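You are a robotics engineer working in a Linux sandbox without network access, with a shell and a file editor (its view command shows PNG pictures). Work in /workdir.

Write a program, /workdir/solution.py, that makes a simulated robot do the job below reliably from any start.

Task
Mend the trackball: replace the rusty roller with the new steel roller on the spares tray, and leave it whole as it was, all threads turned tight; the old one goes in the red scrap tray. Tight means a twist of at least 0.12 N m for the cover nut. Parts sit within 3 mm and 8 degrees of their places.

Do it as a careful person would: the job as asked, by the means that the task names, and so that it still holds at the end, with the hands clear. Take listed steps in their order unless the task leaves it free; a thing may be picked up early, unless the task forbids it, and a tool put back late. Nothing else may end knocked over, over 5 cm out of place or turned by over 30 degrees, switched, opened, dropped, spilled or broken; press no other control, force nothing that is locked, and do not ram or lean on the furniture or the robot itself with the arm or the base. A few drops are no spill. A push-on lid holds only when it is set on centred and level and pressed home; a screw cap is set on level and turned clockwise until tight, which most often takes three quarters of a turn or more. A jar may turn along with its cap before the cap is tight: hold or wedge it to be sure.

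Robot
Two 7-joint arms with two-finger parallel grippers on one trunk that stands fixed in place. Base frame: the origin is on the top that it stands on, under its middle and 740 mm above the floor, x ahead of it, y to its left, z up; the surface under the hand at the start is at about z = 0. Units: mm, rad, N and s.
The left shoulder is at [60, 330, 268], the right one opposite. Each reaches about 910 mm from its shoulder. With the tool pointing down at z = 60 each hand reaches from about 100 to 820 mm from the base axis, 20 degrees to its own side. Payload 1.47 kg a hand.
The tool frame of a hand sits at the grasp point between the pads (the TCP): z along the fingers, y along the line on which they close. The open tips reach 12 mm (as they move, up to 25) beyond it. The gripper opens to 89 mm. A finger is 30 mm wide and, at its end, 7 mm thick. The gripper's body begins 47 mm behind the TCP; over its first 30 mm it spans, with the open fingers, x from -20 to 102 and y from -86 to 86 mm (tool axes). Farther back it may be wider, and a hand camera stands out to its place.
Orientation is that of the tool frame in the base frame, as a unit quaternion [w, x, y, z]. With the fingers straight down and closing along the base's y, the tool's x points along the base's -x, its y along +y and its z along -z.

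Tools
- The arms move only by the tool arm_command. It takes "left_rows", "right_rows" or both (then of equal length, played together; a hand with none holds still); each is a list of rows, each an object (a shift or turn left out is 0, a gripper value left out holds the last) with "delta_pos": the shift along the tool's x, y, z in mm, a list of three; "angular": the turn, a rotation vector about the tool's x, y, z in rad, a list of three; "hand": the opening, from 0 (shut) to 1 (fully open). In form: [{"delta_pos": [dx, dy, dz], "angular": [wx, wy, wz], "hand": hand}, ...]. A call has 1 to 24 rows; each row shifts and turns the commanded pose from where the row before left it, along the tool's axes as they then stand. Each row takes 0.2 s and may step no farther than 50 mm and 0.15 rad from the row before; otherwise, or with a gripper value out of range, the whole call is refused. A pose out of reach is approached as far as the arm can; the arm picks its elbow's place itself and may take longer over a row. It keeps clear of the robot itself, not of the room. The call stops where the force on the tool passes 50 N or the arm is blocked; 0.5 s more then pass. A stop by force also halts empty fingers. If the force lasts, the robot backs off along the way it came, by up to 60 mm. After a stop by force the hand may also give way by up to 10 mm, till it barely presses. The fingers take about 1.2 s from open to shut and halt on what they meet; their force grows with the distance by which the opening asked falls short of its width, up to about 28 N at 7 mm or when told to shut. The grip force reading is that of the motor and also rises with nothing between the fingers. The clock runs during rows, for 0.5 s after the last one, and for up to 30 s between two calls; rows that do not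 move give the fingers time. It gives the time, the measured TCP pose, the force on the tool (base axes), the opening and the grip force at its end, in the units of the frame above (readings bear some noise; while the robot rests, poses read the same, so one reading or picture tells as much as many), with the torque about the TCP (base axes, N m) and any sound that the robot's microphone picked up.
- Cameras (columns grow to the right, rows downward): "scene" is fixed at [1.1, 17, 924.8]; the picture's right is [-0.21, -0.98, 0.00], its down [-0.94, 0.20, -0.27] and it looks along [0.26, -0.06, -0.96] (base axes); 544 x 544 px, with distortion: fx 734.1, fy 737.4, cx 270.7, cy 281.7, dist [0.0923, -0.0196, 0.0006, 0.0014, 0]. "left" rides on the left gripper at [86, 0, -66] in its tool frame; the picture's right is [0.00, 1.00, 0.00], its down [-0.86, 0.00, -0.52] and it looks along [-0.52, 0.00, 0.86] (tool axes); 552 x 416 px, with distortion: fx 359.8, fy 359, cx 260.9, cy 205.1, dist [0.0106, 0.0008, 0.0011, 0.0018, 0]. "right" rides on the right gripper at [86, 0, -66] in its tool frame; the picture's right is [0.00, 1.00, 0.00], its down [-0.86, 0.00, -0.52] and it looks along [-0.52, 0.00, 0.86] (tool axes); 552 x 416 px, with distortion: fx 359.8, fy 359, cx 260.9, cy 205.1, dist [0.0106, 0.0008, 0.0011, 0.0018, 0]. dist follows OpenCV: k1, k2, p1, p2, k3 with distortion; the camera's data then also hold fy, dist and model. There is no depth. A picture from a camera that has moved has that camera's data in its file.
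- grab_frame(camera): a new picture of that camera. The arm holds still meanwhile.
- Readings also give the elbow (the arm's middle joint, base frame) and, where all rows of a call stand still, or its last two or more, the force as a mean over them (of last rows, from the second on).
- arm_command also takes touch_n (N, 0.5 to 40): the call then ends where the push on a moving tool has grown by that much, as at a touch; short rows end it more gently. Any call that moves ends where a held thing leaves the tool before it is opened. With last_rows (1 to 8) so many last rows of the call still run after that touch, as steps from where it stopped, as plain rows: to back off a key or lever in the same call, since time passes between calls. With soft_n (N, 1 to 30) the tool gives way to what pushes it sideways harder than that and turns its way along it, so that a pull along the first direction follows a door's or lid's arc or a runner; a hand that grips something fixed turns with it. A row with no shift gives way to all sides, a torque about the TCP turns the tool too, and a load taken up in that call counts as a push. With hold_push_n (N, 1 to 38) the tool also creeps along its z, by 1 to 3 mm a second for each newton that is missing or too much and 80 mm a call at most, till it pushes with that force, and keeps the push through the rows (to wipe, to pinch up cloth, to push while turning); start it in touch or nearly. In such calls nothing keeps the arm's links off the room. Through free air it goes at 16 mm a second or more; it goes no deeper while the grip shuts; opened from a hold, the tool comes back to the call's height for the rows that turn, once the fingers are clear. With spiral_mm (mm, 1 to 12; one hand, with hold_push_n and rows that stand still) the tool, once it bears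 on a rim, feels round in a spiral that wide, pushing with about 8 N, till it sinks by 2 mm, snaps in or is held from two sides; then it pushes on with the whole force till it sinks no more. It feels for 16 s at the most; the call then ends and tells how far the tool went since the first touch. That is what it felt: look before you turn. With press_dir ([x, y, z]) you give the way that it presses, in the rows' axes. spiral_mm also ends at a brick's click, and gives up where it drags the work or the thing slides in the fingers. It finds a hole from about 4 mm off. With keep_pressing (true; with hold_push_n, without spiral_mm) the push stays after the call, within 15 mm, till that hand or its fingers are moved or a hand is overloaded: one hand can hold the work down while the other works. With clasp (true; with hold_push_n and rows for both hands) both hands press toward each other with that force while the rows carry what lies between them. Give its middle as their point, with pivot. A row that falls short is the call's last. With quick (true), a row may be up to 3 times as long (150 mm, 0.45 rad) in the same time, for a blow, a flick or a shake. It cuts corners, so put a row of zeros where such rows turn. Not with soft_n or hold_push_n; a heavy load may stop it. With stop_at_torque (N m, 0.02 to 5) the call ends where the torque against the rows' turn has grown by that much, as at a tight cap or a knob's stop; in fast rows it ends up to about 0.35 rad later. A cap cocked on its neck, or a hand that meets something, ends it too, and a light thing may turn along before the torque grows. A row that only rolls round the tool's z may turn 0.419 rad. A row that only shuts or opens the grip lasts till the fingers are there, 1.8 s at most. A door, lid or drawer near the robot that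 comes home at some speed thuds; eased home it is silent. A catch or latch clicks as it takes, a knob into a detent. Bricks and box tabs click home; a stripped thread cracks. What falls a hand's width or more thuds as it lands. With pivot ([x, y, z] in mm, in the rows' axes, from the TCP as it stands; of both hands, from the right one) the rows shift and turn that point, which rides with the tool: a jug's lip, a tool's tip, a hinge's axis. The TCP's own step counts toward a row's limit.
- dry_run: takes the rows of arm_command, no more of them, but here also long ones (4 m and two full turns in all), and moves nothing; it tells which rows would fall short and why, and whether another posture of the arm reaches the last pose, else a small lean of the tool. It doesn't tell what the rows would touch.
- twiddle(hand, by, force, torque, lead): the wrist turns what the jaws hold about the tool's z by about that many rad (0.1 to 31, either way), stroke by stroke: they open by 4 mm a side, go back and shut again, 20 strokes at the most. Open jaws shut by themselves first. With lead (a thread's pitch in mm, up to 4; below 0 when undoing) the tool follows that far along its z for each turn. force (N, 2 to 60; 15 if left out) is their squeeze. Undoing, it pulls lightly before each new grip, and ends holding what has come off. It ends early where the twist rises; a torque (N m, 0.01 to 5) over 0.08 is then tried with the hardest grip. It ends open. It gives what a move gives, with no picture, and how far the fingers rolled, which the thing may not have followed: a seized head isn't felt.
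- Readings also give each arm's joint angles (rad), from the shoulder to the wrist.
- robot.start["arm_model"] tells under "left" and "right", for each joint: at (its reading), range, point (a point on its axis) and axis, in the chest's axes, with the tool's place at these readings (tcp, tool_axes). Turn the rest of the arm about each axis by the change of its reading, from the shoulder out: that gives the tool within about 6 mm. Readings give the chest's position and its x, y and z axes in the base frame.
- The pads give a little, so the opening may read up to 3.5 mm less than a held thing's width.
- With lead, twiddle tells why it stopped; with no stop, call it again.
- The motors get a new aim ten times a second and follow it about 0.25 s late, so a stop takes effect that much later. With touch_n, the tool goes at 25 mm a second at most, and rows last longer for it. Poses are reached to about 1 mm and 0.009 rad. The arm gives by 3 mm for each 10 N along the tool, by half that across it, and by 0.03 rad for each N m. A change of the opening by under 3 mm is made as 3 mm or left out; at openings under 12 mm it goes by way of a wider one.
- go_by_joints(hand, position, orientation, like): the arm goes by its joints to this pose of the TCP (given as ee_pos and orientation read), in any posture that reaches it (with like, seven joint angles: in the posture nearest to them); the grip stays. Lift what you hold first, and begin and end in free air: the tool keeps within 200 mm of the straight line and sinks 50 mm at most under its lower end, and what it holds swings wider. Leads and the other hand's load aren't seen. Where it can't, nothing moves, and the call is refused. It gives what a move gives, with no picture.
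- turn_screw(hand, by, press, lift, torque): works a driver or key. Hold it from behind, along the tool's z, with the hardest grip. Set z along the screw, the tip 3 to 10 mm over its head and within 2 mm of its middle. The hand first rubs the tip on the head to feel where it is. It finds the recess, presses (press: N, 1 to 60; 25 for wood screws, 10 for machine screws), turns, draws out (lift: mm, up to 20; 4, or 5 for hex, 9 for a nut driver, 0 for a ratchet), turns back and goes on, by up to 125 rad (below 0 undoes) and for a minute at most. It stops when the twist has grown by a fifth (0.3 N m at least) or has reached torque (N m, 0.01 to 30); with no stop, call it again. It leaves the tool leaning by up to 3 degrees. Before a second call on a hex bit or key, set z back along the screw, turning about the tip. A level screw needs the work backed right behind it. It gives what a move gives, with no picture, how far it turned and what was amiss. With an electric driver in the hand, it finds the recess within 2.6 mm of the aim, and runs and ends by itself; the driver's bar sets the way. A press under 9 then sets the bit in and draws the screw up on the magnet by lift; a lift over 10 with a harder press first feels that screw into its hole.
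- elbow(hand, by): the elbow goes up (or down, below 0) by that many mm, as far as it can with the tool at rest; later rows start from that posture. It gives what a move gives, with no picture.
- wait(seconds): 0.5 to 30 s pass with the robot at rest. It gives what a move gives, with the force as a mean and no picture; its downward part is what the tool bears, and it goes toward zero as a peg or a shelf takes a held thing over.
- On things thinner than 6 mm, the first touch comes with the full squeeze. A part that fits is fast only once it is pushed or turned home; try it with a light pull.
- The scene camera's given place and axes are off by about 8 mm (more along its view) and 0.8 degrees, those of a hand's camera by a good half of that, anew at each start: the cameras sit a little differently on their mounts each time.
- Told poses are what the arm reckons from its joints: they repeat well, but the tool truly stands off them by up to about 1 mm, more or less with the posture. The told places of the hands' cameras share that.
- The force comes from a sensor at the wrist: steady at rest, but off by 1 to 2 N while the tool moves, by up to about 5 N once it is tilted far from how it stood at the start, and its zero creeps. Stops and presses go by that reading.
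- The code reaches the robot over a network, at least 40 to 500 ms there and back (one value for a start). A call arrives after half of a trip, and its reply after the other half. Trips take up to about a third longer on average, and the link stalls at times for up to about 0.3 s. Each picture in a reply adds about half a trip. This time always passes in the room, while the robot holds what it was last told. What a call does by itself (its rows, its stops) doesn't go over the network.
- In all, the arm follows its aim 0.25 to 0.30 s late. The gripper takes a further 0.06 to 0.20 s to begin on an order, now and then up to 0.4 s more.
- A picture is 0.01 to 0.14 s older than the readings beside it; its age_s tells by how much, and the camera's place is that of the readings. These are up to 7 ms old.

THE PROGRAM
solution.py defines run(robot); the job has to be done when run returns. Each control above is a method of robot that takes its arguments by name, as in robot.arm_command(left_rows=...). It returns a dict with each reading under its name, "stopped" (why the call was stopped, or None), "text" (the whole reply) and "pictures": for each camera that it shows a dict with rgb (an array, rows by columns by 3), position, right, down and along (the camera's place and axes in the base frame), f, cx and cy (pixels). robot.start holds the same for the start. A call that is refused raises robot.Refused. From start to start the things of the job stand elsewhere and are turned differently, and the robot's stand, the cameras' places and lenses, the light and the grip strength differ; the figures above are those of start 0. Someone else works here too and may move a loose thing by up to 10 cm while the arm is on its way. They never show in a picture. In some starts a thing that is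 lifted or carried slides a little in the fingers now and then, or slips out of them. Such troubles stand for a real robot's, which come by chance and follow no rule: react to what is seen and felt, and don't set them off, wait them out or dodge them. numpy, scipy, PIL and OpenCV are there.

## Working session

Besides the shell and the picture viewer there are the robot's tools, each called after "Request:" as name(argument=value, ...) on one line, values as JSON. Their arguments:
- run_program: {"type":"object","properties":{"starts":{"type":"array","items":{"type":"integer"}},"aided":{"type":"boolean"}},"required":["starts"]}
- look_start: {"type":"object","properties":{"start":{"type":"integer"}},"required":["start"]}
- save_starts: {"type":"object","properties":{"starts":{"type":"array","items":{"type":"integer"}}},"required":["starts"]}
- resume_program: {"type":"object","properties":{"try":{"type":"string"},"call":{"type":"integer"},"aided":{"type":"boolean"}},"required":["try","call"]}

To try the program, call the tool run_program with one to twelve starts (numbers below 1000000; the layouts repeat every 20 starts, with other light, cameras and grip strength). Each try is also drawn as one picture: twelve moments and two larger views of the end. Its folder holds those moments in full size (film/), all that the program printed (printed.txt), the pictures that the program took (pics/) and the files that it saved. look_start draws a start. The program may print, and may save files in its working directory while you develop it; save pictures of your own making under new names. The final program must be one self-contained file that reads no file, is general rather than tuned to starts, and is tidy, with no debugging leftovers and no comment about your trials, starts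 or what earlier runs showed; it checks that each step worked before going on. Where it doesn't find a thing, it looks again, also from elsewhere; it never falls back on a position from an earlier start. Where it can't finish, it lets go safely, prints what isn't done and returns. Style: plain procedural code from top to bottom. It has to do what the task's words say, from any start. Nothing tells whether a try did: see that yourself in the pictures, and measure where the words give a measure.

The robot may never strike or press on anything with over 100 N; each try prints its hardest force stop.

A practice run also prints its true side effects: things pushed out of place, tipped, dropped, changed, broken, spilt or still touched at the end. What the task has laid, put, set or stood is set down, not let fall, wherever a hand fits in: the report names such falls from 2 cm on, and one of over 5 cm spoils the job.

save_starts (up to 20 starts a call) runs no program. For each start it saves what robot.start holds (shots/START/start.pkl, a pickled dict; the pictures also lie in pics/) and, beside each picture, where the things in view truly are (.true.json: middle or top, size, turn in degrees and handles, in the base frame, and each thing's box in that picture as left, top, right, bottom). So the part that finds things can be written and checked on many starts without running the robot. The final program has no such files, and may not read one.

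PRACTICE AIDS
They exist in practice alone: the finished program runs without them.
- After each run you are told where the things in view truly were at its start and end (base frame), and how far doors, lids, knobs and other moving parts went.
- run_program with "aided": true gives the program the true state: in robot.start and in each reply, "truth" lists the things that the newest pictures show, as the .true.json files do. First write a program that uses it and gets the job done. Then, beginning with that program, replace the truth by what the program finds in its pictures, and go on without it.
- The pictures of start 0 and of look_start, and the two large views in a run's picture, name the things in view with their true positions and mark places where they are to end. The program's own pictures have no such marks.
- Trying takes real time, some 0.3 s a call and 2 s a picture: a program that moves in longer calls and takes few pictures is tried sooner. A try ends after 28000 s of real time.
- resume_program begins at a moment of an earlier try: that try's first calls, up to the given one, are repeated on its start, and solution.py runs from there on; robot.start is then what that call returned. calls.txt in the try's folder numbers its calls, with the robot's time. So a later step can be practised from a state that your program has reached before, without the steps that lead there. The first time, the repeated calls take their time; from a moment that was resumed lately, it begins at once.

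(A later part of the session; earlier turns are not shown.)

```bash
cd /workdir/runs; for d in 031_start3 031_start10 031_start5 031_start16; do echo "== $d $(grep 'chart' $d/log.txt | tail -1)"; sed -n '/DROPPED/,$p' $d/log.txt | grep -E "DROPPED|examine nut|sight nut|take nut|FAILED|sink left|CALL|dry" | sed -E 's/ERR.*tilt/tilt/; s/ +/ /g' | head -42 | cut -c1-150; done 2>&1
```

```text
== 031_start3  819.7    chart [418.   2. -28.]
 390.2 DROPPED 0 [344.9 -63.2 76.6 100.8 0.4 0.3]
 400.3 examine nut v15 False [345.8 -62.8 6. ] -> [345.8 -62.8 6. 0. 0. 0. ] fallen tilt 180 ['0.05 0.03', '0.08 0.06', '0.14 0.14']
 434.5 examine nut v20 True [372.8 19.4 6. ] -> [372.5 18.2 4.9 -0. 0. 0. ] fallen tilt 180 ['0.64 0.64', '0.73 0.73', '0.26 0.24']
 445.5 sight nut v21 True 0.82 [372.6 17.1 4.9 0. 0. 0. ] tilt 180
 452.5 sink left 0.6 xy [0.2 0.3] [372.6 20.5 28.9 90. 25. -0. ] [-0.9, -0.6, 1.2]
 454.0 take nut gap 20.1 force 20.7 [ 6.9 0.1 -24.2 0.1 -24.5 -0.1]
 470.4 sink left -0.4 xy [ 0. -0.] [ 358.2 -303. 28.5 85. -50.5 0.1] [-0.1, -0.9, 1.1]
 488.8 examine nut v23 True [ 360. -280. 6.] -> [ 359.4 -284.2 9.2 435.9 0. 0. ] fallen tilt 90 ['0.23 0.22', '0.22 0.21', '0.29 0.17']
 499.7 sight nut v24 True 0.30 [ 360.7 -284.4 9.2 440. -0. -0. ] tilt 90
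 506.6 sink left 0.3 xy [-0.3 0. ] [ 360.7 -284.4 29.2 80. 0. 0. ] [-0.2, -0.2, -0.1]
 508.1 take nut gap 18.2 force 21.5 [ 0.8 0. -19.8 0.1 0.1 0.1]
 525.2 sink left 0.2 xy [-0.3 -0.1] [289.3 69.5 29. 39.9 -0.1 -0.1] [-0.1, -0.5, 0.2]
 538.5 examine nut v26 True [289.6 69.9 9.2] -> [289.7 70. 9.2 42.7 -0. -0. ] fallen tilt 90 ['0.24 0.24', '0.27 0.27', '0.37 0.36']
 547.6 sight nut v27 True 0.35 [289.7 69.3 9.2 43.4 -0. -0. ] tilt 90
 554.7 sink left -0.1 xy [ 1.1 -0.7] [292.2 71.7 29.8 43.4 25. -0. ] [-0.4, -0.6, 0.4]
 556.2 take nut gap 18.2 force 20.8 [ 5.3 1.2 -20.5 -0.1 -24.9 0.1]
 567.4 sink left 10.3 xy [-0.3 -0.1] [299.5 60.9 28.6 85.1 -50.1 -0.2] [-0.3, -0.3, 0.0]
 585.6 sink left -0.5 xy [-0.3 0.1] [ 359.5 -299.1 28.6 85.1 -50.1 -0.2] [0.0, -0.2, 0.9]
 600.3 examine nut v29 True [ 359.7 -280. 9.2] -> [ 354.6 -298.9 9.2 340.8 -0. 0. ] fallen tilt 90 ['0.19 0.17', '0.24 0.24', '0.37 0.37']
 619.6 sight nut v30 True 0.43 [ 354.8 -299.6 9.2 346.9 0. -0. ] tilt 90
 626.7 sink left -0.2 xy [ 0.5 -0.4] [ 358.1 -300.3 29.8 -13.1 25. 0. ] [0.0, -0.5, -0.5]
 628.1 take nut gap 18.2 force 21.3 [ 4.9 0.2 -20.2 0.4 -24.5 -0.2]
 647.6 sink left -0.4 xy [-0.4 -0. ] [ 358.6 -298.7 28.6 84.5 -50.5 0.6] [-0.1, -0.1, 0.5]
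 666.5 examine nut v32 True [ 359.5 -280. 9.2] -> [ 356.4 -298.8 9.2 262.7 0. -0. ] fallen tilt 90 ['0.25 0.17', '0.25 0.23', '0.29 0.14']
 676.3 sight nut v33 True 0.43 [ 356.4 -299. 9.2 262.4 0. -0. ] tilt 90
 683.0 sink left -0.1 xy [ 0.2 -0.6] [ 355.9 -302.5 29.8 -97.6 25. 0. ] [-0.2, -0.1, 0.0]
 684.5 take nut gap 18.2 force 20.6 [ 5.5 -1.1 -19.8 -0.4 -24.9 -0.2]
 704.1 sink left -0.6 xy [0.2 0.5] [ 357.4 -298.6 28.6 85.8 -50.1 -0.4] [-0.6, -0.5, 0.7]
 723.8 examine nut v35 True [ 360.1 -279.5 9.2] -> [ 359.6 -276.8 5.7 84.6 -0. 0. ] tilt 0 ['0.77 0.76', '0.68 0.67', '0.24 0.22']
 734.9 sight nut v36 True 0.85 [ 359.4 -276.6 5.7 84.6 -0. 0. ] tilt 0
 741.7 sink left 0.1 xy [ 0.1 -0.8] [ 359.4 -276.6 28. 84.6 0. 0. ] [-0.1, -0.1, -0.3]
 743.4 take nut gap 20.1 force 21.1 [ 0.7 0. -22.6 -0. 0.1 -0.1]
 752.7 sink left -0.1 xy [-0.4 -0.2] [ 360. -280.7 28.6 84.7 -0.1 0.1] [-0.3, 0.1, 0.1]
 765.4 examine nut v38 True [ 359.6 -280.2 6. ] -> [ 359.9 -280.4 5.9 85.1 -0. 0. ] tilt 0 ['0.77 0.76', '0.67 0.66', '0.24 0.22']
 777.1 sight nut v39 True 0.86 [ 359.4 -280. 5.9 85.1 -0. -0. ] tilt 0
 784.2 sink left -0.2 xy [ 0.8 -0.3] [ 359.4 -280. 28.2 85.1 0. 0. ] [-0.3, 0.0, -0.4]
 785.7 take nut gap 20.1 force 20.9 [ 0.3 0. -22. -0. -0.3 0. ]
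 795.0 DROPPED 1 [380.3 -70.2 60.6 85. -44.7 -0.1]
 805.9 examine nut v41 False [380. -70.2 6. ] -> [380. -70.2 6. 0. 0. 0. ] fallen tilt 90 ['0.06 0.05', '0.06 0.05', '0.22 0.09']
 840.5 examine nut v46 True [406.9 -26.8 9.2] -> [407.3 -27. 9.2 351.4 -0. -0. ] fallen tilt 90 ['0.19 0.19', '0.21 0.21', '0.34 0.23']
 857.1 DRILL FAILED
== 031_start10  408.2    chart [466.  -4. -42.]
 384.2 DROPPED 0 [367.9 -49.9 75.2 78.2 0.1 -0.1]
 394.1 examine nut v17 False [367.4 -50.7 6. ] -> [367.4 -50.7 6. 0. 0. 0. ] fallen tilt 90 ['0.20 0.20', '0.20 0.19', '0.26 0.11']
 429.8 examine nut v22 True [389.6 -73.2 9.2] -> [388.4 -73.5 9.2 230.2 0. -0. ] fallen tilt 90 ['0.23 0.23', '0.21 0.21', '0.33 0.32']
 438.7 sight nut v23 True 0.40 [388.2 -73.4 9.2 227.6 0. -0. ] tilt 90
 445.2 sink left 0.1 xy [0.4 0.3] [388.2 -73.4 29.2 47.6 0. 0. ] [2.9, -0.1, 1.4]
 446.6 take nut gap 18.5 force 27.7 [ 0.5 0. -19.2 -180. 0.2 -0.4]
 461.8 sink left -1.3 xy [0.7 0.4] [420.2 20.4 28.4 -95.1 0.2 -0.4] [0.1, 0.7, -0.1]
 479.6 examine nut v25 True [420.7 20.4 9.2] -> [420.7 18.4 9.2 86.3 0. -0. ] fallen tilt 90 ['0.30 0.30', '0.28 0.27', '0.35 0.24']
 489.2 sight nut v26 True 0.34 [420.9 18.3 9.2 87.1 0. 0. ] tilt 90
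 495.9 sink left -0.8 xy [-1.1 0.2] [421.4 28.3 29.2 87.1 0. 0. ] [-0.3, 0.7, -0.4]
 497.6 take nut gap 18.5 force 27.8 [-10.2 0. -19.5 -0.4 -0.1 0.1]
 507.8 sink left -0.0 xy [0.2 0.1] [420.8 30.2 28.7 85.4 0.1 -0.1] [-0.2, 1.2, -0.3]
 520.0 examine nut v28 True [420.2 20.1 9.2] -> [420.6 19.6 9.2 445.3 -0. 0. ] fallen tilt 90 ['0.30 0.30', '0.28 0.28', '0.33 0.25']
 530.1 sight nut v29 True 0.29 [420. 20.2 9.2 445.2 0. 0. ] tilt 90
 536.9 sink left 0.5 xy [-0.3 0.2] [420.9 30.1 29.2 85.2 0. 0. ] [-0.5, 0.9, -0.7]
 538.5 take nut gap 18.5 force 27.4 [-10.1 0. -20.6 -0.2 -0.2 -0.1]
 548.7 sink left -0.3 xy [ 0.5 -0.4] [420.9 30.1 29.8 85.2 0.2 0.1] [-0.4, 1.1, -0.4]
 561.3 examine nut v31 True [420.6 19.6 9.2] -> [420.7 19.3 9.2 87.2 0. 0. ] fallen tilt 90 ['0.29 0.27', '0.28 0.28', '0.35 0.23']
 571.5 sight nut v32 True 0.31 [420.7 19.5 9.2 85.3 0. -0. ] tilt 90
 578.1 sink left -0.3 xy [-0.4 0.7] [421.5 29.4 29.2 85.3 0. 0. ] [-0.4, 0.8, -0.6]
 579.7 take nut gap 18.5 force 28.4 [-10.5 0. -19.8 -0.1 -0.1 -0.4]
 590.0 sink left 0.0 xy [ 0.2 -0.1] [421. 30.5 29. 85.1 0.1 0.4] [-0.5, 1.0, -0.5]
 602.5 examine nut v34 True [420.2 19.9 9.2] -> [420.4 19.8 9.2 446.2 -0. 0. ] fallen tilt 90 ['0.28 0.28', '0.28 0.28', '0.36 0.23']
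 613.1 sight nut v35 True 0.32 [420.6 19.7 9.2 448.5 0. 0. ] tilt 90
 619.8 sink left 0.6 xy [-0.3 -0.1] [420.8 29.7 29.2 88.5 0. 0. ] [-0.7, 1.1, -0.5]
 621.5 take nut gap 18.5 force 27.9 [ -9.6 0. -20.8 -0.2 -0.4 -0.1]
 631.8 sink left 0.0 xy [0.2 0.3] [420.8 29.7 29.9 85.2 0.4 0.1] [-0.6, 1.2, -0.2]
 645.8 examine nut v37 True [420.2 20.3 9.2] -> [420.6 19.8 9.2 85.9 0. -0. ] fallen tilt 90 ['0.29 0.29', '0.29 0.29', '0.38 0.24']
 656.4 sight nut v38 True 0.29 [420.1 19.5 9.2 84.5 0. 0. ] tilt 90
 663.2 sink left 0.4 xy [0.3 0.2] [421.1 29.5 29.2 84.5 0. 0. ] [-0.6, 1.2, -0.4]
 664.9 take nut gap 18.5 force 28.2 [-10. 0. -20.1 -0.2 -0.2 0.1]
 675.1 sink left -0.1 xy [-0. 0.4] [420.8 30.1 29.3 85.2 0.2 -0.1] [-0.7, 1.2, -0.2]
 687.6 examine nut v40 True [420. 20.4 9.2] -> [420.4 20.7 9.2 86.6 0. -0. ] fallen tilt 90 ['0.29 0.26', '0.27 0.27', '0.38 0.24']
 698.2 sight nut v41 True 0.29 [420.6 20.6 9.2 88.3 0. -0. ] tilt 90
 705.0 sink left -0.4 xy [-0.2 -0.4] [420.9 30.5 29.2 88.3 0. 0. ] [-1.0, 1.1, -0.6]
 706.6 take nut gap 18.5 force 27.8 [ -9.3 0. -19.8 -0.3 -0.5 0. ]
 716.8 sink left -0.0 xy [-0.4 -0.1] [420.8 29.4 28.9 85.3 0.5 -0. ] [-1.0, 1.3, 0.0]
 728.9 examine nut v43 True [419.6 19.7 9.2] -> [419.9 19.6 9.2 85.6 0. 0. ] fallen tilt 90 ['0.31 0.30', '0.29 0.26', '0.35 0.24']
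 739.1 sight nut v44 True 0.32 [419.8 19.6 9.2 87.3 -0. 0. ] tilt 90
 745.9 sink left 0.1 xy [ 0.2 -0. ] [420.3 29.6 29.2 87.3 0. 0. ] [-0.9, 1.5, -0.7]
 747.5 take nut gap 18.5 force 28.0 [-10. 0. -20.2 0.2 -0.2 0.2]
 757.8 sink left -0.3 xy [-0.3 0.2] [420.9 30.1 29.4 84.8 0.2 -0.2] [-1.0, 1.3, -0.2]
== 031_start5  504.4    chart [464.   2. -92.]
 358.4 DROPPED 0 [363.8 -26.5 76.2 55.7 -0.4 0.2]
 368.8 examine nut v15 False [363.6 -26.6 6. ] -> [363.6 -26.6 6. 0. 0. 0. ] fallen tilt 0 ['0.04 0.02', '0.17 0.04', '0.26 0.10']
 401.3 examine nut v20 True [389.2 8.1 6. ] -> [389.2 7.8 5.6 -0. -0. 0. ] tilt 0 ['0.79 0.79', '0.62 0.62', '0.22 0.22']
 410.9 sight nut v21 True 0.86 [389.3 7.3 5.6 0. 0. -0. ] tilt 0
 417.6 sink left 0.3 xy [-0.1 0.3] [389.3 7.3 27.9 90. 0. 0. ] [0.1, 0.5, 0.2]
 419.4 take nut gap 20.0 force 27.7 [ -0.2 0. -22.6 0. -0.1 -0.2]
 429.2 sink left -0.7 xy [0.2 0.4] [420.1 -19.8 28.6 90.4 0.1 0.2] [0.2, 0.2, 0.2]
 441.8 examine nut v23 True [420.2 -19.7 6. ] -> [420.1 -19.2 5.8 90.3 -0. -0. ] tilt 0 ['0.76 0.76', '0.67 0.66', '0.30 0.30']
 453.3 sight nut v24 True 0.85 [419.9 -19.3 5.8 90.3 -0. 0. ] tilt 0
 460.0 sink left -0.8 xy [0.1 0.4] [419.9 -19.3 28.1 90.3 0. 0. ] [0.2, 0.3, -0.1]
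 461.4 take nut gap 20.0 force 27.6 [ 0.1 0. -21.5 -0. 0.1 -0.1]
 470.8 DROPPED 1 [ 370.2 -229.9 59.4 39.7 -44.9 0.5]
 490.3 examine nut v26 False [ 369.9 -230.1 6. ] -> [ 369.9 -230.1 6. 0. 0. 0. ] fallen tilt 0 ['0.11 0.06', '0.10 0.05', '0.13 0.02']
 521.1 examine nut v31 True [ 441.4 -274.8 6. ] -> [ 442.4 -274.7 7.3 -0. -0. -0. ] fallen tilt 180 ['0.55 0.40', '0.60 0.60', '0.26 0.25']
 538.2 DRILL FAILED
== 031_start16  476.4    chart [ 464.   -5. -148.]
 339.8 DROPPED 0 [355.4 -75.5 75.9 122.2 0.1 -0.6]
 349.3 examine nut v15 False [355.4 -74.9 6. ] -> [355.4 -74.9 6. 0. 0. 0. ] fallen tilt 0 ['0.05 0.02', '0.05 0.04', '0.11 0.10']
 383.2 examine nut v20 True [403.5 -50.7 6. ] -> [403.6 -50.3 5.8 -0. 0. 0. ] tilt 0 ['0.72 0.72', '0.61 0.61', '0.21 0.21']
 392.1 sight nut v21 True 0.86 [403.6 -50.4 5.8 -0. 0. 0. ] tilt 0
 398.1 sink left 0.6 xy [-0.5 0.4] [403.6 -50.4 28.1 60. 0. 0. ] [-0.6, 0.4, 0.1]
 399.5 take nut gap 19.7 force 27.9 [ 0.2 0. -22.7 -0. -0.3 0.2]
 409.0 sink left -0.3 xy [-0.3 -0.2] [369.9 -10. 28.7 60.3 0.3 -0.2] [-0.7, 0.6, 0.1]
 420.5 examine nut v23 True [369.7 -10.2 6. ] -> [369.5 -10. 5.9 60.3 -0. -0. ] tilt 0 ['0.76 0.76', '0.64 0.63', '0.22 0.22']
 429.9 sight nut v24 True 0.85 [369.5 -10.2 5.9 60.3 -0. -0. ] tilt 0
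 436.2 sink left -0.6 xy [-0.5 0.2] [369.5 -10.2 28.2 60.3 0. 0. ] [-0.5, 0.5, 0.2]
 437.7 take nut gap 19.7 force 28.0 [ 0.1 0. -21.5 -0. 0.2 -0. ]
 444.1 DROPPED 1 [359.4 -10.8 59.7 40. -45. -0. ]
 464.0 examine nut v26 False [359.9 -10.1 6. ] -> [359.9 -10.1 6. 0. 0. 0. ] fallen tilt 90 ['0.08 0.06', '0.10 0.10', '0.04 0.04']
 485.9 examine nut v29 False [ 48.3 262. 9.2] -> [359.9 -10.1 6. 0. 0. 0. ] fallen tilt 90 ['0.28 0.28', '0.22 0.15', '0.27 0.18']
 494.1 examine nut v31 False [ 205.2 -461.3 9.2] -> [359.9 -10.1 6. 0. 0. 0. ] fallen tilt 90 ['0.28 0.13', '0.27 0.17', '0.22 0.16']
 507.2 examine nut v33 False [ 244.7 -393.9 9.2] -> [359.9 -10.1 6. 0. 0. 0. ] fallen tilt 90 ['0.14 0.13', '0.20 0.15', '0.16 0.14']
 524.1 examine nut v35 False [ 385.8 -165.6 9.2] -> [359.9 -10.1 6. 0. 0. 0. ] fallen tilt 90 ['0.37 0.12', '0.16 0.14', '0.13 0.13']
 573.1 examine nut v43 False [ 253. -413.5 9.2] -> [359.9 -10.1 6. 0. 0. 0. ] fallen tilt 90 ['0.29 0.15', '0.29 0.14', '0.19 0.17']
 591.0 examine nut v45 False [ 308.1 -445.8 9.2] -> [359.9 -10.1 6. 0. 0. 0. ] fallen tilt 90 ['0.26 0.10', '0.17 0.08', '0.21 0.18']
 604.5 examine nut v47 False [ 285.5 -276.9 9.2] -> [359.9 -10.1 6. 0. 0. 0. ] fallen tilt 90 ['0.15 0.06', '0.14 0.10', '0.12 0.10']
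 618.1 examine nut v49 True [359.7 34.7 9.2] -> [358.2 35.4 9.2 323.9 0. -0. ] fallen tilt 90 ['0.18 0.12', '0.15 0.15', '0.32 0.25']
 625.9 sight nut v50 True 0.50 [358.5 35.9 9.2 320.9 -0. -0. ] tilt 90
 629.8 sink left 19.6 xy [1.4 1.4] [358.5 35.9 29.2 -39.1 0. 0. ] [-0.4, 0.4, 1.8]
 642.3 examine nut v52 True [358.5 35.9 9.2] -> [358.1 35.4 9.2 684.2 0. -0. ] fallen tilt 90 ['0.19 0.16', '0.19 0.15', '0.33 0.32']
 650.2 sight nut v53 True 0.48 [358.5 35.6 9.2 680.9 -0. -0. ] tilt 90
 653.8 sink left 19.7 xy [ 0.1 -0. ] [358.5 35.6 29.2 -39.1 0. 0. ] [-0.5, 0.5, 0.2]
 666.1 examine nut v55 True [358.5 35.6 9.2] -> [ 358.3 35.4 9.2 1044.8 -0. -0. ] fallen tilt 90 ['0.15 0.12', '0.19 0.19', '0.32 0.31']
 673.4 sight nut v56 True 0.49 [ 358.9 36. 9.2 1039.6 -0. -0. ] tilt 90
 677.2 sink left 19.8 xy [-0.4 0.1] [358.9 36. 29.2 -40.4 0. 0. ] [-0.5, 0.0, 1.9]
 690.0 examine nut v58 True [358.9 36. 9.2] -> [ 358.1 35.4 9.2 1404.3 0. 0. ] fallen tilt 90 ['0.17 0.12', '0.17 0.16', '0.34 0.34']
 697.8 sight nut v59 True 0.47 [ 358.6 35.8 9.2 1400.5 0. 0. ] tilt 90
 701.5 sink left 19.9 xy [ 0.1 -0.1] [358.6 35.8 29.2 -39.5 0. 0. ] [-0.5, 0.9, 0.5]
 714.3 examine nut v61 True [358.6 35.8 9.2] -> [ 358.2 35.1 9.2 1405.1 0. 0. ] fallen tilt 90 ['0.18 0.16', '0.17 0.15', '0.32 0.32']
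 721.9 sight nut v62 True 0.50 [ 358.6 35.7 9.2 1399.7 0. 0. ] tilt 90
 725.5 sink left 19.6 xy [0.1 0.6] [358.6 35.7 29.2 -40.3 0. 0. ] [-0.5, 0.7, 1.7]
 738.3 examine nut v64 True [358.6 35.7 9.2] -> [ 358. 35.4 9.2 1764.3 0. -0. ] fallen tilt 90 ['0.16 0.12', '0.21 0.20', '0.34 0.34']
 746.0 sight nut v65 True 0.48 [ 358.7 35.7 9.2 1760.3 0. -0. ] tilt 90
 749.7 sink left 19.7 xy [0.1 1.3] [358.7 35.7 29.2 -39.7 0. 0. ] [-0.8, 0.3, 2.0]
 749.7 DRILL FAILED
```

```bash
cd /workdir/runs; for d in 031_*; do echo "== $d $(grep 'chart' $d/log.txt | tail -1 | sed 's/.*chart//')"; awk '/DROPPED|left the tool/{print; w=1} w&&/examine nut.* True/{print; w=0} /DRILL FAILED/{print}' $d/log.txt | sed -E 's/ERR.*tilt/tilt/; s/ +/ /g; s/stopped in row.*False//; s/examine nut v[0-9]+ True \[[^]]*\] ->/   /' | cut -c1-110; done 2>&1
```

```text
== 031_start0  [ 396.  -10. -142.]
 178.1 CALL 112  [ 339.4 -158.9 58.4 179.3 -0.1 -0.1] [0.2, -0.2, 0.4] 0.0
 221.0     [389. -95.3 8. -0. 0. -0. ] fallen tilt 180 ['0.52 0.51', '0.56 0.56', '0.27 0.26']
 351.2 DROPPED 0 [ 309.2 -115.3 75.8 74.5 -0.1 -0.1]
 387.9     [ 353.2 -161.2 5.6 -0. -0. 0. ] tilt 0 ['0.77 0.77', '0.63 0.63', '0.22 0.20']
 448.1 DROPPED 1 [359.9 -50.8 60.5 84.8 -44.9 -0.1]
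 486.3     [289. 8.2 9.2 272.5 -0. -0. ] fallen tilt 90 ['0.26 0.22', '0.27 0.27', '0.46 0.31']
1426.7 DROPPED 2 [ 307.8 -115.7 76.4 164.8 0.1 -0.4]
2130.6     [ 400.1 -109.9 9.2 521.2 -0. -0. ] fallen tilt 90 ['0.24 0.23', '0.23 0.23', '0.42 0.19']
2137.5 DRILL FAILED
== 031_start1  [464.   1. -78.]
 351.4 DROPPED 0 [ 280.3 -108. 75.2 82. -0.5 0.3]
 427.1     [ 311.8 -228.6 9.2 221.6 -0. 0. ] fallen tilt 90 ['0.37 0.18', '0.21 0.21', '0.41 0.25']
 589.1 DROPPED 1 [271. 30.2 59.8 40.3 -44.8 -0.2]
 642.4     [324. 161.2 5.5 0. -0. 0. ] tilt 0 ['0.74 0.74', '0.62 0.61', '0.21 0.20']
 712.9 DROPPED 2 [ 280.5 -107.7 76.9 171.7 -0. -0.1]
 755.9     [ 310.1 -114.5 9.2 -6.8 0. -0. ] fallen tilt 90 ['0.25 0.24', '0.27 0.27', '0.45 0.45']
== 031_start10  [466.  -4. -42.]
 384.2 DROPPED 0 [367.9 -49.9 75.2 78.2 0.1 -0.1]
 429.8     [388.4 -73.5 9.2 230.2 0. -0. ] fallen tilt 90 ['0.23 0.23', '0.21 0.21', '0.33 0.32']
1671.6 DRILL FAILED
== 031_start11  [456.   7. -14.]
 345.4 DROPPED 0 [262.3 27.6 76. 145.1 -0.4 -0. ]
 355.1     [281.9 14.5 6.5 0. 0. 0. ] fallen tilt 180 ['0.64 0.64', '0.75 0.75', '0.25 0.22']
 698.9 DROPPED 1 [ 280.3 -139.8 60.3 39.5 -45.1 0.3]
 750.9     [268.6 -99.8 6.5 0. 0. 0. ] fallen tilt 180 ['0.63 0.63', '0.71 0.71', '0.26 0.24']
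 919.8 DROPPED 2 [262.3 26.8 75.7 -34.7 -0.1 0.1]
 962.7     [391.1 16. 6.4 -0. 0. -0. ] tilt 0 ['0.74 0.74', '0.61 0.61', '0.21 0.19']
== 031_start13  [ 364.    5. -130.]
 168.3 CALL 111  [ 280.7 -242.8 79.2 132.9 -0.3 -0. ] [-0.6, 0.4, 0.4] 0.0
 207.7     [ 167.2 -252.6 5.8 0. 0. 0. ] tilt 0 ['0.75 0.75', '0.58 0.58', '0.29 0.29']
 342.5 DROPPED 0 [ 273. -121.7 75.3 108.7 -0.5 0.2]
 378.9     [262.1 -52. 9.2 173.8 0. 0. ] fallen tilt 90 ['0.26 0.25', '0.27 0.26', '0.41 0.34']
 662.1 CALL 410  [318.8 -22.3 89.1 -93.9 25.1 0. ] [0.0, 0.1, 0.2] 0.0
 705.8     [315.2 -94.7 6.5 0. 0. -0. ] fallen ['0.62 0.62', '0.73 0.72', '0.23 0.23']
1055.3 DROPPED 1 [309.8 -69.5 60.7 85.3 -44.8 -0.2]
1097.4     [255.7 -9. 5.8 0. -0. 0. ] tilt 0 ['0.78 0.78', '0.64 0.63', '0.22 0.22']
1155.2 DROPPED 2 [ 273.5 -121.5 75.7 -71.4 -0.1 0.1]
1194.2     [241.6 -17.2 5.8 -0. -0. -0. ] tilt 0 ['0.77 0.77', '0.65 0.65', '0.23 0.23']
== 031_start16  [ 464.   -5. -148.]
 339.8 DROPPED 0 [355.4 -75.5 75.9 122.2 0.1 -0.6]
 383.2     [403.6 -50.3 5.8 -0. 0. 0. ] tilt 0 ['0.72 0.72', '0.61 0.61', '0.21 0.21']
 444.1 DROPPED 1 [359.4 -10.8 59.7 40. -45. -0. ]
 618.1     [358.2 35.4 9.2 323.9 0. -0. ] fallen tilt 90 ['0.18 0.12', '0.15 0.15', '0.32 0.25']
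 749.7 DRILL FAILED
== 031_start18  [ 468.   -3. -152.]
 320.1 DROPPED 0 [252. -48.4 76.9 101.1 0.4 -0. ]
 328.4     [267.6 -83.7 6.2 0. -0. -0. ] tilt 0 ['0.76 0.50', '0.60 0.60', '0.23 0.18']
 430.4 DROPPED 1 [319.7 -70.2 60.1 39.8 -44.9 -0.1]
 474.3     [304.5 -1.1 5.2 0. 0. 0. ] tilt 0 ['0.77 0.76', '0.62 0.61', '0.25 0.21']
 534.0 DROPPED 2 [251.3 -49.2 77.1 -79.1 0.2 -0.5]
 579.1     [380.5 -5.2 5.7 0. 0. 0. ] tilt 0 ['0.76 0.75', '0.64 0.64', '0.25 0.22']
== 031_start2  [ 470.    9. -118.]
 378.4 DROPPED 0 [317.4 -86.7 76.3 139.8 -0.1 0.1]
 421.0     [393.1 -14.7 5.3 -0. -0. -0. ] tilt 0 ['0.76 0.76', '0.64 0.64', '0.22 0.22']
 486.0 DROPPED 1 [339.5 -50.4 60.4 39.9 -44.9 -0. ]
 534.5     [445.6 -51. 5.9 0. -0. 0. ] fallen tilt 180 ['0.58 0.57', '0.64 0.64', '0.27 0.27']
 693.6 DROPPED 2 [317. -86.7 76. -40.2 0.1 0.3]
 743.5     [348.9 -46.2 9.2 48.9 -0. 0. ] fallen tilt 90 ['0.27 0.25', '0.27 0.27', '0.39 0.39']
== 031_start3  [418.   2. -28.]
 390.2 DROPPED 0 [344.9 -63.2 76.6 100.8 0.4 0.3]
 434.5     [372.5 18.2 4.9 -0. 0. 0. ] fallen tilt 180 ['0.64 0.64', '0.73 0.73', '0.26 0.24']
 795.0 DROPPED 1 [380.3 -70.2 60.6 85. -44.7 -0.1]
 840.5     [407.3 -27. 9.2 351.4 -0. -0. ] fallen tilt 90 ['0.19 0.19', '0.21 0.21', '0.34 0.23']
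 857.1 DRILL FAILED
== 031_start5  [464.   2. -92.]
 358.4 DROPPED 0 [363.8 -26.5 76.2 55.7 -0.4 0.2]
 401.3     [389.2 7.8 5.6 -0. -0. 0. ] tilt 0 ['0.79 0.79', '0.62 0.62', '0.22 0.22']
 470.8 DROPPED 1 [ 370.2 -229.9 59.4 39.7 -44.9 0.5]
 521.1     [ 442.4 -274.7 7.3 -0. -0. -0. ] fallen tilt 180 ['0.55 0.40', '0.60 0.60', '0.26 0.25']
 538.2 DRILL FAILED
== 031_start6  [470.   9. -98.]
 381.7 DROPPED 0 [217.7 -26.8 75.8 114. 0.3 -0. ]
 422.8     [329.9 -84.5 9.2 -15. -0. -0. ] fallen tilt 90 ['0.23 0.23', '0.23 0.23', '0.40 0.40']
 846.7 DROPPED 1 [311.1 -59.5 60.4 40.1 -44.7 -0. ]
 894.4     [343.3 -1.7 5.7 0. -0. 0. ] fallen tilt 180 ['0.60 0.60', '0.68 0.67', '0.22 0.22']
1010.1 DROPPED 2 [218.7 -26.6 76.9 203.8 -0. -0.4]
1053.8     [285.9 -28.3 5.7 -0. -0. 0. ] tilt 0 ['0.76 0.76', '0.66 0.65', '0.23 0.21']
== 031_start7  [388.  -3. -86.]
 337.8 DROPPED 0 [243.4 -75.8 77. 117.1 0.2 -0.4]
 345.9     [264.2 -86.8 6.3 0. 0. -0. ] tilt 0 ['0.74 0.73', '0.59 0.59', '0.26 0.23']
 422.7 DROPPED 1 [309.4 -69.6 60.1 40.5 -45.1 -0.5]
 439.9     [344.6 -50.4 5.6 -0. -0. 0. ] tilt 0 ['0.64 0.64', '0.60 0.60', '0.21 0.19']
 499.2 DROPPED 2 [243.9 -74.9 76.9 -62.8 -0.2 -0.4]
 539.7     [333.8 -64.5 5.9 -0. 0. 0. ] tilt 0 ['0.77 0.76', '0.66 0.65', '0.25 0.25']
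```

```bash
cd /workdir/runs; for d in 031_start0 031_start13 031_start11; do echo "== $d"; sed -n '/DROPPED/,$p' $d/log.txt | grep -E "DROPPED|examine nut.*True|take nut|FAILED|sink left [1-9]|CALL" | sed -E 's/ERR.*tilt/tilt/; s/ +/ /g;s/True \[[^]]*\] ->//' | head -40 | cut -c1-120; done 2>&1; grep -B3 -A3 "BY JOINTS" 031_start2/log.txt | tail -12 | cut -c1-200
```

```text
== 031_start0
 351.2 DROPPED 0 [ 309.2 -115.3 75.8 74.5 -0.1 -0.1]
 387.9 examine nut v27  [ 353.2 -161.2 5.6 -0. -0. 0. ] tilt 0 ['0.77 0.77', '0.63 0.63', '0.22 0.20']
 404.5 take nut gap 19.8 force 27.7 [ -0.5 0. -22.1 0. 0.3 0.2]
 423.7 examine nut v30  [ 350.1 -210.4 5.9 89.6 0. 0. ] tilt 0 ['0.77 0.77', '0.64 0.63', '0.23 0.20']
 440.9 take nut gap 19.8 force 28.2 [ 0. 0. -22.2 -0. 0.1 -0.2]
 448.1 DROPPED 1 [359.9 -50.8 60.5 84.8 -44.9 -0.1]
 486.3 examine nut v38  [289. 8.2 9.2 272.5 -0. -0. ] fallen tilt 90 ['0.26 0.22', '0.27 0.27', '0.46 0.31']
 501.3 take nut gap 18.2 force 27.9 [ 0.1 0. -19.7 -179.9 0.3 0. ]
 531.9 examine nut v41  [ 360.3 -139.6 9.2 84.8 -0. 0. ] fallen tilt 90 ['0.25 0.24', '0.24 0.21', '0.30 0.19']
 548.3 take nut gap 18.2 force 27.8 [ 0.4 0. -19.9 0. -0. -0.2]
 567.8 examine nut v44  [ 360.2 -139.8 9.2 84.5 -0. -0. ] fallen tilt 90 ['0.25 0.25', '0.24 0.21', '0.30 0.29']
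 584.0 take nut gap 18.2 force 28.4 [ 0.5 0. -20.1 -0.1 -0.3 -0.3]
 603.6 examine nut v47  [ 359.6 -139.9 9.2 84.6 0. -0. ] fallen tilt 90 ['0.25 0.25', '0.24 0.21', '0.30 0.21']
 620.3 take nut gap 18.9 force 28.2 [ 0.1 0. -20.1 -0.1 -0. -0.5]
 683.9 examine nut v57  [ 359.7 -139.5 9.2 86. 0. -0. ] fallen tilt 90 ['0.24 0.24', '0.24 0.23', '0.31 0.31']
 700.6 take nut gap 18.2 force 27.7 [ 0.3 0. -19.9 -0. -0.1 -0.1]
 720.8 examine nut v60  [ 348.8 -189.1 9.2 81.6 -0. -0. ] fallen tilt 90 ['0.27 0.27', '0.24 0.24', '0.33 0.19']
 737.9 take nut gap 18.2 force 28.2 [ 5.8 -0.7 -20.1 -0.2 -24.7 0.1]
 760.9 examine nut v63  [ 341.6 -209.2 9.2 257. -0. -0. ] fallen tilt 90 ['0.22 0.22', '0.22 0.20', '0.34 0.23']
 777.1 take nut gap 18.2 force 27.9 [ 5.8 0.2 -20.2 -0.6 -25.1 0.1]
 812.2 examine nut v66  [ 347.6 -207. 9.2 316.3 -0. -0. ] fallen tilt 90 ['0.21 0.21', '0.21 0.20', '0.38 0.37']
 865.4 examine nut v74  [ 336.2 -298.3 9.2 332.5 -0. -0. ] fallen tilt 90 ['0.22 0.04', '0.24 0.03', '0.44 0.44']
 879.0 take nut gap 18.2 force 28.1 [ 0.6 0. -19.8 -0. 0.1 0.2]
 901.6 examine nut v77  [ 360.2 -140.3 9.2 443.4 -0. -0. ] fallen tilt 90 ['0.25 0.25', '0.23 0.19', '0.29 0.21']
 918.4 take nut gap 18.2 force 27.7 [ 0.8 0. -19.8 -0.2 0.2 0.1]
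 937.8 examine nut v80  [ 359.8 -139. 9.2 442.6 -0. 0. ] fallen tilt 90 ['0.24 0.24', '0.20 0.19', '0.30 0.29']
 954.6 take nut gap 18.2 force 27.6 [ 0.1 0. -19.5 -0.3 -0.2 -0.2]
 974.6 examine nut v83  [ 360.1 -139.2 9.2 444.7 0. -0. ] fallen tilt 90 ['0.23 0.22', '0.24 0.21', '0.32 0.31']
 991.0 take nut gap 18.2 force 28.0 [ 0. 0. -20. -0.2 -0.4 0.2]
1010.1 examine nut v86  [ 359.4 -139.9 9.2 444. 0. -0. ] fallen tilt 90 ['0.25 0.25', '0.24 0.23', '0.31 0.25']
1026.5 take nut gap 18.2 force 27.8 [ -0.3 0. -19.5 -0.1 0.1 -0.2]
1046.5 examine nut v89  [ 359.1 -140.4 9.2 442.9 -0. -0. ] fallen tilt 90 ['0.24 0.24', '0.23 0.20', '0.30 0.30']
1063.0 take nut gap 18.2 force 28.4 [ 0.1 0. -19.7 -0.2 -0.1 0.2]
1082.0 examine nut v92  [ 359.8 -139.7 9.2 85. -0. -0. ] fallen tilt 90 ['0.24 0.23', '0.26 0.22', '0.28 0.22']
1098.5 take nut gap 18.2 force 28.0 [ -0.4 0. -19.5 -0. -0.1 0.2]
1118.2 examine nut v95  [ 360.1 -140.7 9.2 86.1 -0. 0. ] fallen tilt 90 ['0.25 0.24', '0.26 0.26', '0.28 0.18']
1134.7 take nut gap 18.2 force 27.5 [ 0.5 0. -19.8 0. -0.1 -0.2]
1154.5 examine nut v98  [ 359.7 -139.8 9.2 84.5 0. -0. ] fallen tilt 90 ['0.24 0.24', '0.23 0.23', '0.30 0.21']
1170.9 take nut gap 18.2 force 28.1 [ -0.1 0. -20. -0.1 0.2 -0.3]
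1231.1 examine nut v108  [ 360.4 -139.5 9.2 442. 0. 0. ] fallen tilt 90 ['0.25 0.24', '0.25 0.23', '0.28 0.28']
== 031_start13
 342.5 DROPPED 0 [ 273. -121.7 75.3 108.7 -0.5 0.2]
 378.9 examine nut v27  [262.1 -52. 9.2 173.8 0. 0. ] fallen tilt 90 ['0.26 0.25', '0.27 0.26', '0.41 0.34']
 392.2 sink left 33.7 xy [-1. 0.2] [262.9 -51.3 29.2 179.2 0. 0. ] [-0.2, 0.5, 1.1]
 430.9 examine nut v35  [ 323.1 -121.7 9.2 172.6 0. -0. ] fallen tilt 90 ['0.22 0.18', '0.22 0.21', '0.44 0.44']
 447.9 sink left 1.0 xy [-0.2 -0.3] [ 322.8 -120.9 29.2 174.2 0. 0. ] [0.1, 0.7, 0.6]
 449.1 take nut gap 18.3 force 24.7 [ -0.1 0. -21. -0.2 -0.4 -0.2]
 470.3 examine nut v38  [309. -69. 9.2 81. 0. -0. ] fallen tilt 90 ['0.26 0.26', '0.25 0.23', '0.40 0.24']
 486.2 take nut gap 18.3 force 25.0 [ 5.4 -0.2 -20.8 0.1 -24.8 0.5]
 509.1 examine nut v41  [318.8 -14.4 9.2 270. -0. 0. ] fallen tilt 90 ['0.20 0.20', '0.24 0.23', '0.33 0.33']
 525.2 take nut gap 18.3 force 25.3 [ 9.2 -0.1 -20.1 0. -24.8 -0.3]
 558.5 examine nut v44  [314.2 -29.8 6.1 85.2 -0. -0. ] fallen tilt 180 ['0.65 0.64', '0.76 0.76', '0.24 0.22']
 576.0 take nut gap 19.5 force 25.4 [ 6.5 -0.1 -23.4 0.2 -25. -0.4]
 600.4 examine nut v47  [320.3 5.9 9.2 445.8 -0. -0. ] fallen tilt 90 ['0.25 0.23', '0.25 0.25', '0.38 0.38']
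 616.2 take nut gap 18.3 force 24.6 [ 5.8 0.2 -20. -0.4 -25.2 0.3]
 639.6 examine nut v50  [319.7 -18. 9.2 266.3 -0. 0. ] fallen tilt 90 ['0.24 0.24', '0.30 0.29', '0.34 0.33']
 659.7 take nut gap 18.3 force 24.9 [ 5.7 -0.2 -19.8 0.1 -25.2 -0.2]
 662.1 CALL 410 stopped in row 5 (right hand): the held thing left the tool; the commanded pose is now the measured one 
 705.8 examine nut v58  [315.2 -94.7 6.5 0. 0. -0. ] fallen ['0.62 0.62', '0.73 0.72', '0.23 0.23']
 721.6 take nut gap 18.3 force 24.9 [ 0.4 0. -23.1 0. -0.4 -0.2]
 740.5 examine nut v61  [309.5 -39.1 5.8 85.1 0. 0. ] fallen tilt 180 ['0.67 0.67', '0.78 0.78', '0.24 0.24']
 755.6 take nut gap 19.5 force 25.7 [ 7.1 -0.2 -23.9 -0. -25. 0. ]
 778.7 examine nut v64  [320.6 6.6 9.2 88.2 0. 0. ] fallen tilt 90 ['0.28 0.28', '0.24 0.24', '0.40 0.26']
 794.9 take nut gap 18.3 force 24.7 [ 5.3 -1. -20.1 -0.3 -25.6 0.3]
 817.8 examine nut v67  [318.2 -17.7 9.2 268. 0. 0. ] fallen tilt 90 ['0.23 0.20', '0.27 0.24', '0.29 0.29']
 833.6 take nut gap 18.3 force 24.8 [ 9.4 -0.1 -20.3 0.3 -25.2 -0.5]
 900.0 examine nut v75  [319.7 -16.4 9.2 259. -0. 0. ] fallen tilt 90 ['0.22 0.20', '0.27 0.25', '0.38 0.38']
 915.5 take nut gap 18.3 force 25.4 [ -0.1 0. -20.6 -179.9 -0.2 0. ]
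 946.9 examine nut v78  [310.8 -69.5 9.2 86.2 -0. -0. ] fallen tilt 90 ['0.28 0.28', '0.27 0.27', '0.34 0.24']
 963.5 take nut gap 18.3 force 24.9 [ 5.1 0.5 -19.7 -0.4 -24.7 0.4]
 972.0 sink left 12.3 xy [0.4 0.1] [228.8 -8.3 28.6 85.4 -50.3 -0.7] [-0.7, -0.2, 0.3]
 997.9 examine nut v81  [319.5 21.5 5.5 84.6 -0. -0. ] tilt 0 ['0.73 0.72', '0.67 0.66', '0.25 0.24']
1014.5 take nut gap 18.3 force 25.0 [ 0.7 0. -23. -0. -0.4 0. ]
1034.2 examine nut v84  [300. -60.1 5.7 134.5 -0. -0. ] tilt 0 ['0.75 0.74', '0.65 0.64', '0.22 0.21']
1050.0 take nut gap 20.1 force 24.7 [ -0.1 0. -22. -0. 0.2 -0. ]
1055.3 DROPPED 1 [309.8 -69.5 60.7 85.3 -44.8 -0.2]
1097.4 examine nut v92  [255.7 -9. 5.8 0. -0. 0. ] tilt 0 ['0.78 0.78', '0.64 0.63', '0.22 0.22']
1111.8 take nut gap 18.3 force 24.9 [ -0.5 0. -22.2 0. -0.4 -0.3]
1131.1 examine nut v95  [289.9 -39.5 5.5 50.1 0. -0. ] tilt 0 ['0.73 0.73', '0.66 0.64', '0.23 0.22']
1147.0 take nut gap 18.3 force 24.9 [ 0.1 0. -22.3 -0. 0.1 -0.1]
1155.2 DROPPED 2 [ 273.5 -121.5 75.7 -71.4 -0.1 0.1]
== 031_start11
 345.4 DROPPED 0 [262.3 27.6 76. 145.1 -0.4 -0. ]
 355.1 examine nut v15  [281.9 14.5 6.5 0. 0. 0. ] fallen tilt 180 ['0.64 0.64', '0.75 0.75', '0.25 0.22']
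 370.7 take nut gap 19.9 force 25.1 [-10. 0. -23.9 0. 0.1 0.1]
 393.9 examine nut v18  [ 279.3 -139.5 6.7 40. -0. -0. ] fallen tilt 180 ['0.66 0.66', '0.70 0.70', '0.25 0.24']
 411.1 take nut gap 19.9 force 24.5 [ 7.2 0.2 -23.4 0.1 -24.9 -0.1]
 439.3 examine nut v21  [ 282.6 -153.1 9.2 90.3 -0. 0. ] fallen tilt 90 ['0.26 0.25', '0.23 0.22', '0.34 0.34']
 457.1 take nut gap 18.4 force 24.3 [ 5.1 -0.6 -20.7 -0.3 -24.7 0.1]
 482.0 examine nut v24  [ 289.8 -167. 9.2 263.9 0. -0. ] fallen tilt 90 ['0.27 0.27', '0.26 0.26', '0.33 0.33']
 499.6 take nut gap 18.4 force 25.1 [ 5.5 -0.2 -19.8 -0.2 -24.9 0.2]
 532.6 examine nut v27  [ 287.8 -173.5 9.2 268.3 -0. 0. ] fallen tilt 90 ['0.31 0.29', '0.32 0.32', '0.36 0.29']
 550.7 take nut gap 18.4 force 25.3 [ 5.5 0.6 -20. 0.5 -25. -0.3]
 584.1 examine nut v30  [ 286.9 -167.5 9.2 264.5 -0. 0. ] fallen tilt 90 ['0.30 0.30', '0.26 0.26', '0.37 0.37']
 601.2 take nut gap 18.4 force 24.9 [ 5.1 0.4 -20.3 -0.4 -25.1 -0. ]
 634.4 examine nut v33  [ 290.9 -148.2 5.9 84.1 0. 0. ] tilt 0 ['0.77 0.77', '0.64 0.64', '0.24 0.22']
 652.1 take nut gap 18.4 force 25.0 [ -0.2 0. -22.2 0. 0.3 0.4]
 672.1 examine nut v36  [ 279.9 -150.3 6.4 83.7 0. 0. ] tilt 0 ['0.72 0.72', '0.64 0.63', '0.25 0.24']
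 690.6 take nut gap 18.4 force 25.0 [ -0.5 0. -22.3 -0. -0.2 0.2]
 698.9 DROPPED 1 [ 280.3 -139.8 60.3 39.5 -45.1 0.3]
 750.9 examine nut v44  [268.6 -99.8 6.5 0. 0. 0. ] fallen tilt 180 ['0.63 0.63', '0.71 0.71', '0.26 0.24']
 771.8 take nut gap 19.9 force 25.2 [ 6.8 0.3 -22.3 -0.1 -25.1 0.1]
 807.9 examine nut v47  [336.2 -72.3 9.2 31. 0. -0. ] fallen tilt 90 ['0.22 0.22', '0.23 0.23', '0.37 0.36']
 824.6 take nut gap 18.4 force 24.9 [ 5.8 -0.8 -20.2 0.1 -25.2 -0.4]
 852.5 examine nut v50  [336.3 -68.4 6.7 40.4 -0. -0. ] tilt 0 ['0.73 0.73', '0.63 0.63', '0.22 0.21']
 877.7 take nut gap 19.2 force 25.1 [ 0.3 0. -22. 0. -0.1 -0. ]
 897.8 examine nut v53  [338.8 -70.8 6.4 40.4 0. -0. ] tilt 0 ['0.75 0.75', '0.60 0.60', '0.24 0.24']
 914.2 take nut gap 19.2 force 24.7 [ 0.1 0. -21.6 0. -0.1 -0. ]
 919.8 DROPPED 2 [262.3 26.8 75.7 -34.7 -0.1 0.1]
 962.7 examine nut v61  [391.1 16. 6.4 -0. 0. -0. ] tilt 0 ['0.74 0.74', '0.61 0.61', '0.21 0.19']
 979.3 take nut gap 19.6 force 25.1 [ -0.9 0. -22.3 -0. -0.1 0.2]
 999.2 examine nut v64  [409.9 69.9 6.3 60. 0. -0. ] tilt 0 ['0.82 0.81', '0.62 0.62', '0.26 0.23']
 805.9  BY JOINTS [ 1.9  0.5 -1.7  1.6 -2.7 -1.7  2.6] [ 320.2 -110.2  380.2   39.7    0.3   -0.1] -> [ 0.7 -0.4  0.   2.   0.   1.6  0. ]
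 808.8  sight nut v52 True 0.42 [344.4 -13.8   9.2 219.1  -0.    0. ] ERR [-1.6  0.2  0.2] yaw -88.9 tilt 90
 815.5  sink left -0.3 xy [-0.7  0.5] [352.2  -7.5  29.2  39.1   0.    0. ] [1.0, 0.5, 1.0]
 816.9  take nut gap 18.2 force 19.7 [-10.    0.  -19.8 179.7  -0.1  -0. ]
--
 865.9  > put_aside (call 467) [ 0.8  0.4 -0. ]
 879.7    sink left 0.7 xy [-0.3 -1.4] [346.  -11.5  28.6  40.  -50.   -0. ] [1.0, 0.1, 2.2]
 883.3  > find nut (call 474) [0.2 0.3 0.9]
 896.9    BY JOINTS [-1.3  0.7  2.4  2.  -0.5  1.7  0.5] [ 319.9 -109.1  380.4   40.2   -0.    -0.3] -> [ 0.7 -0.5  0.   2.   0.   1.6  0. ]
 899.9    examine nut v57 True [359.6  -1.4   9.2] -> [356.   -3.8   6.6  40.5  -0.   -0. ]  ERR [-1.   0.2  0.6] yaw 0.0 tilt 0 ['0.76 0.76', '0.62 0.61', '0.21 0.21']
 908.0  sight nut v58 True 0.86 [356.1  -3.8   6.6  40.5  -0.   -0. ] ERR [-0.9  0.2  0.6] yaw 0.0 tilt 0
 914.9  sink left -0.3 xy [-0.3 -0.3] [356.1  -3.8  28.9  40.5   0.    0. ] [1.0, 0.5, 1.1]
```

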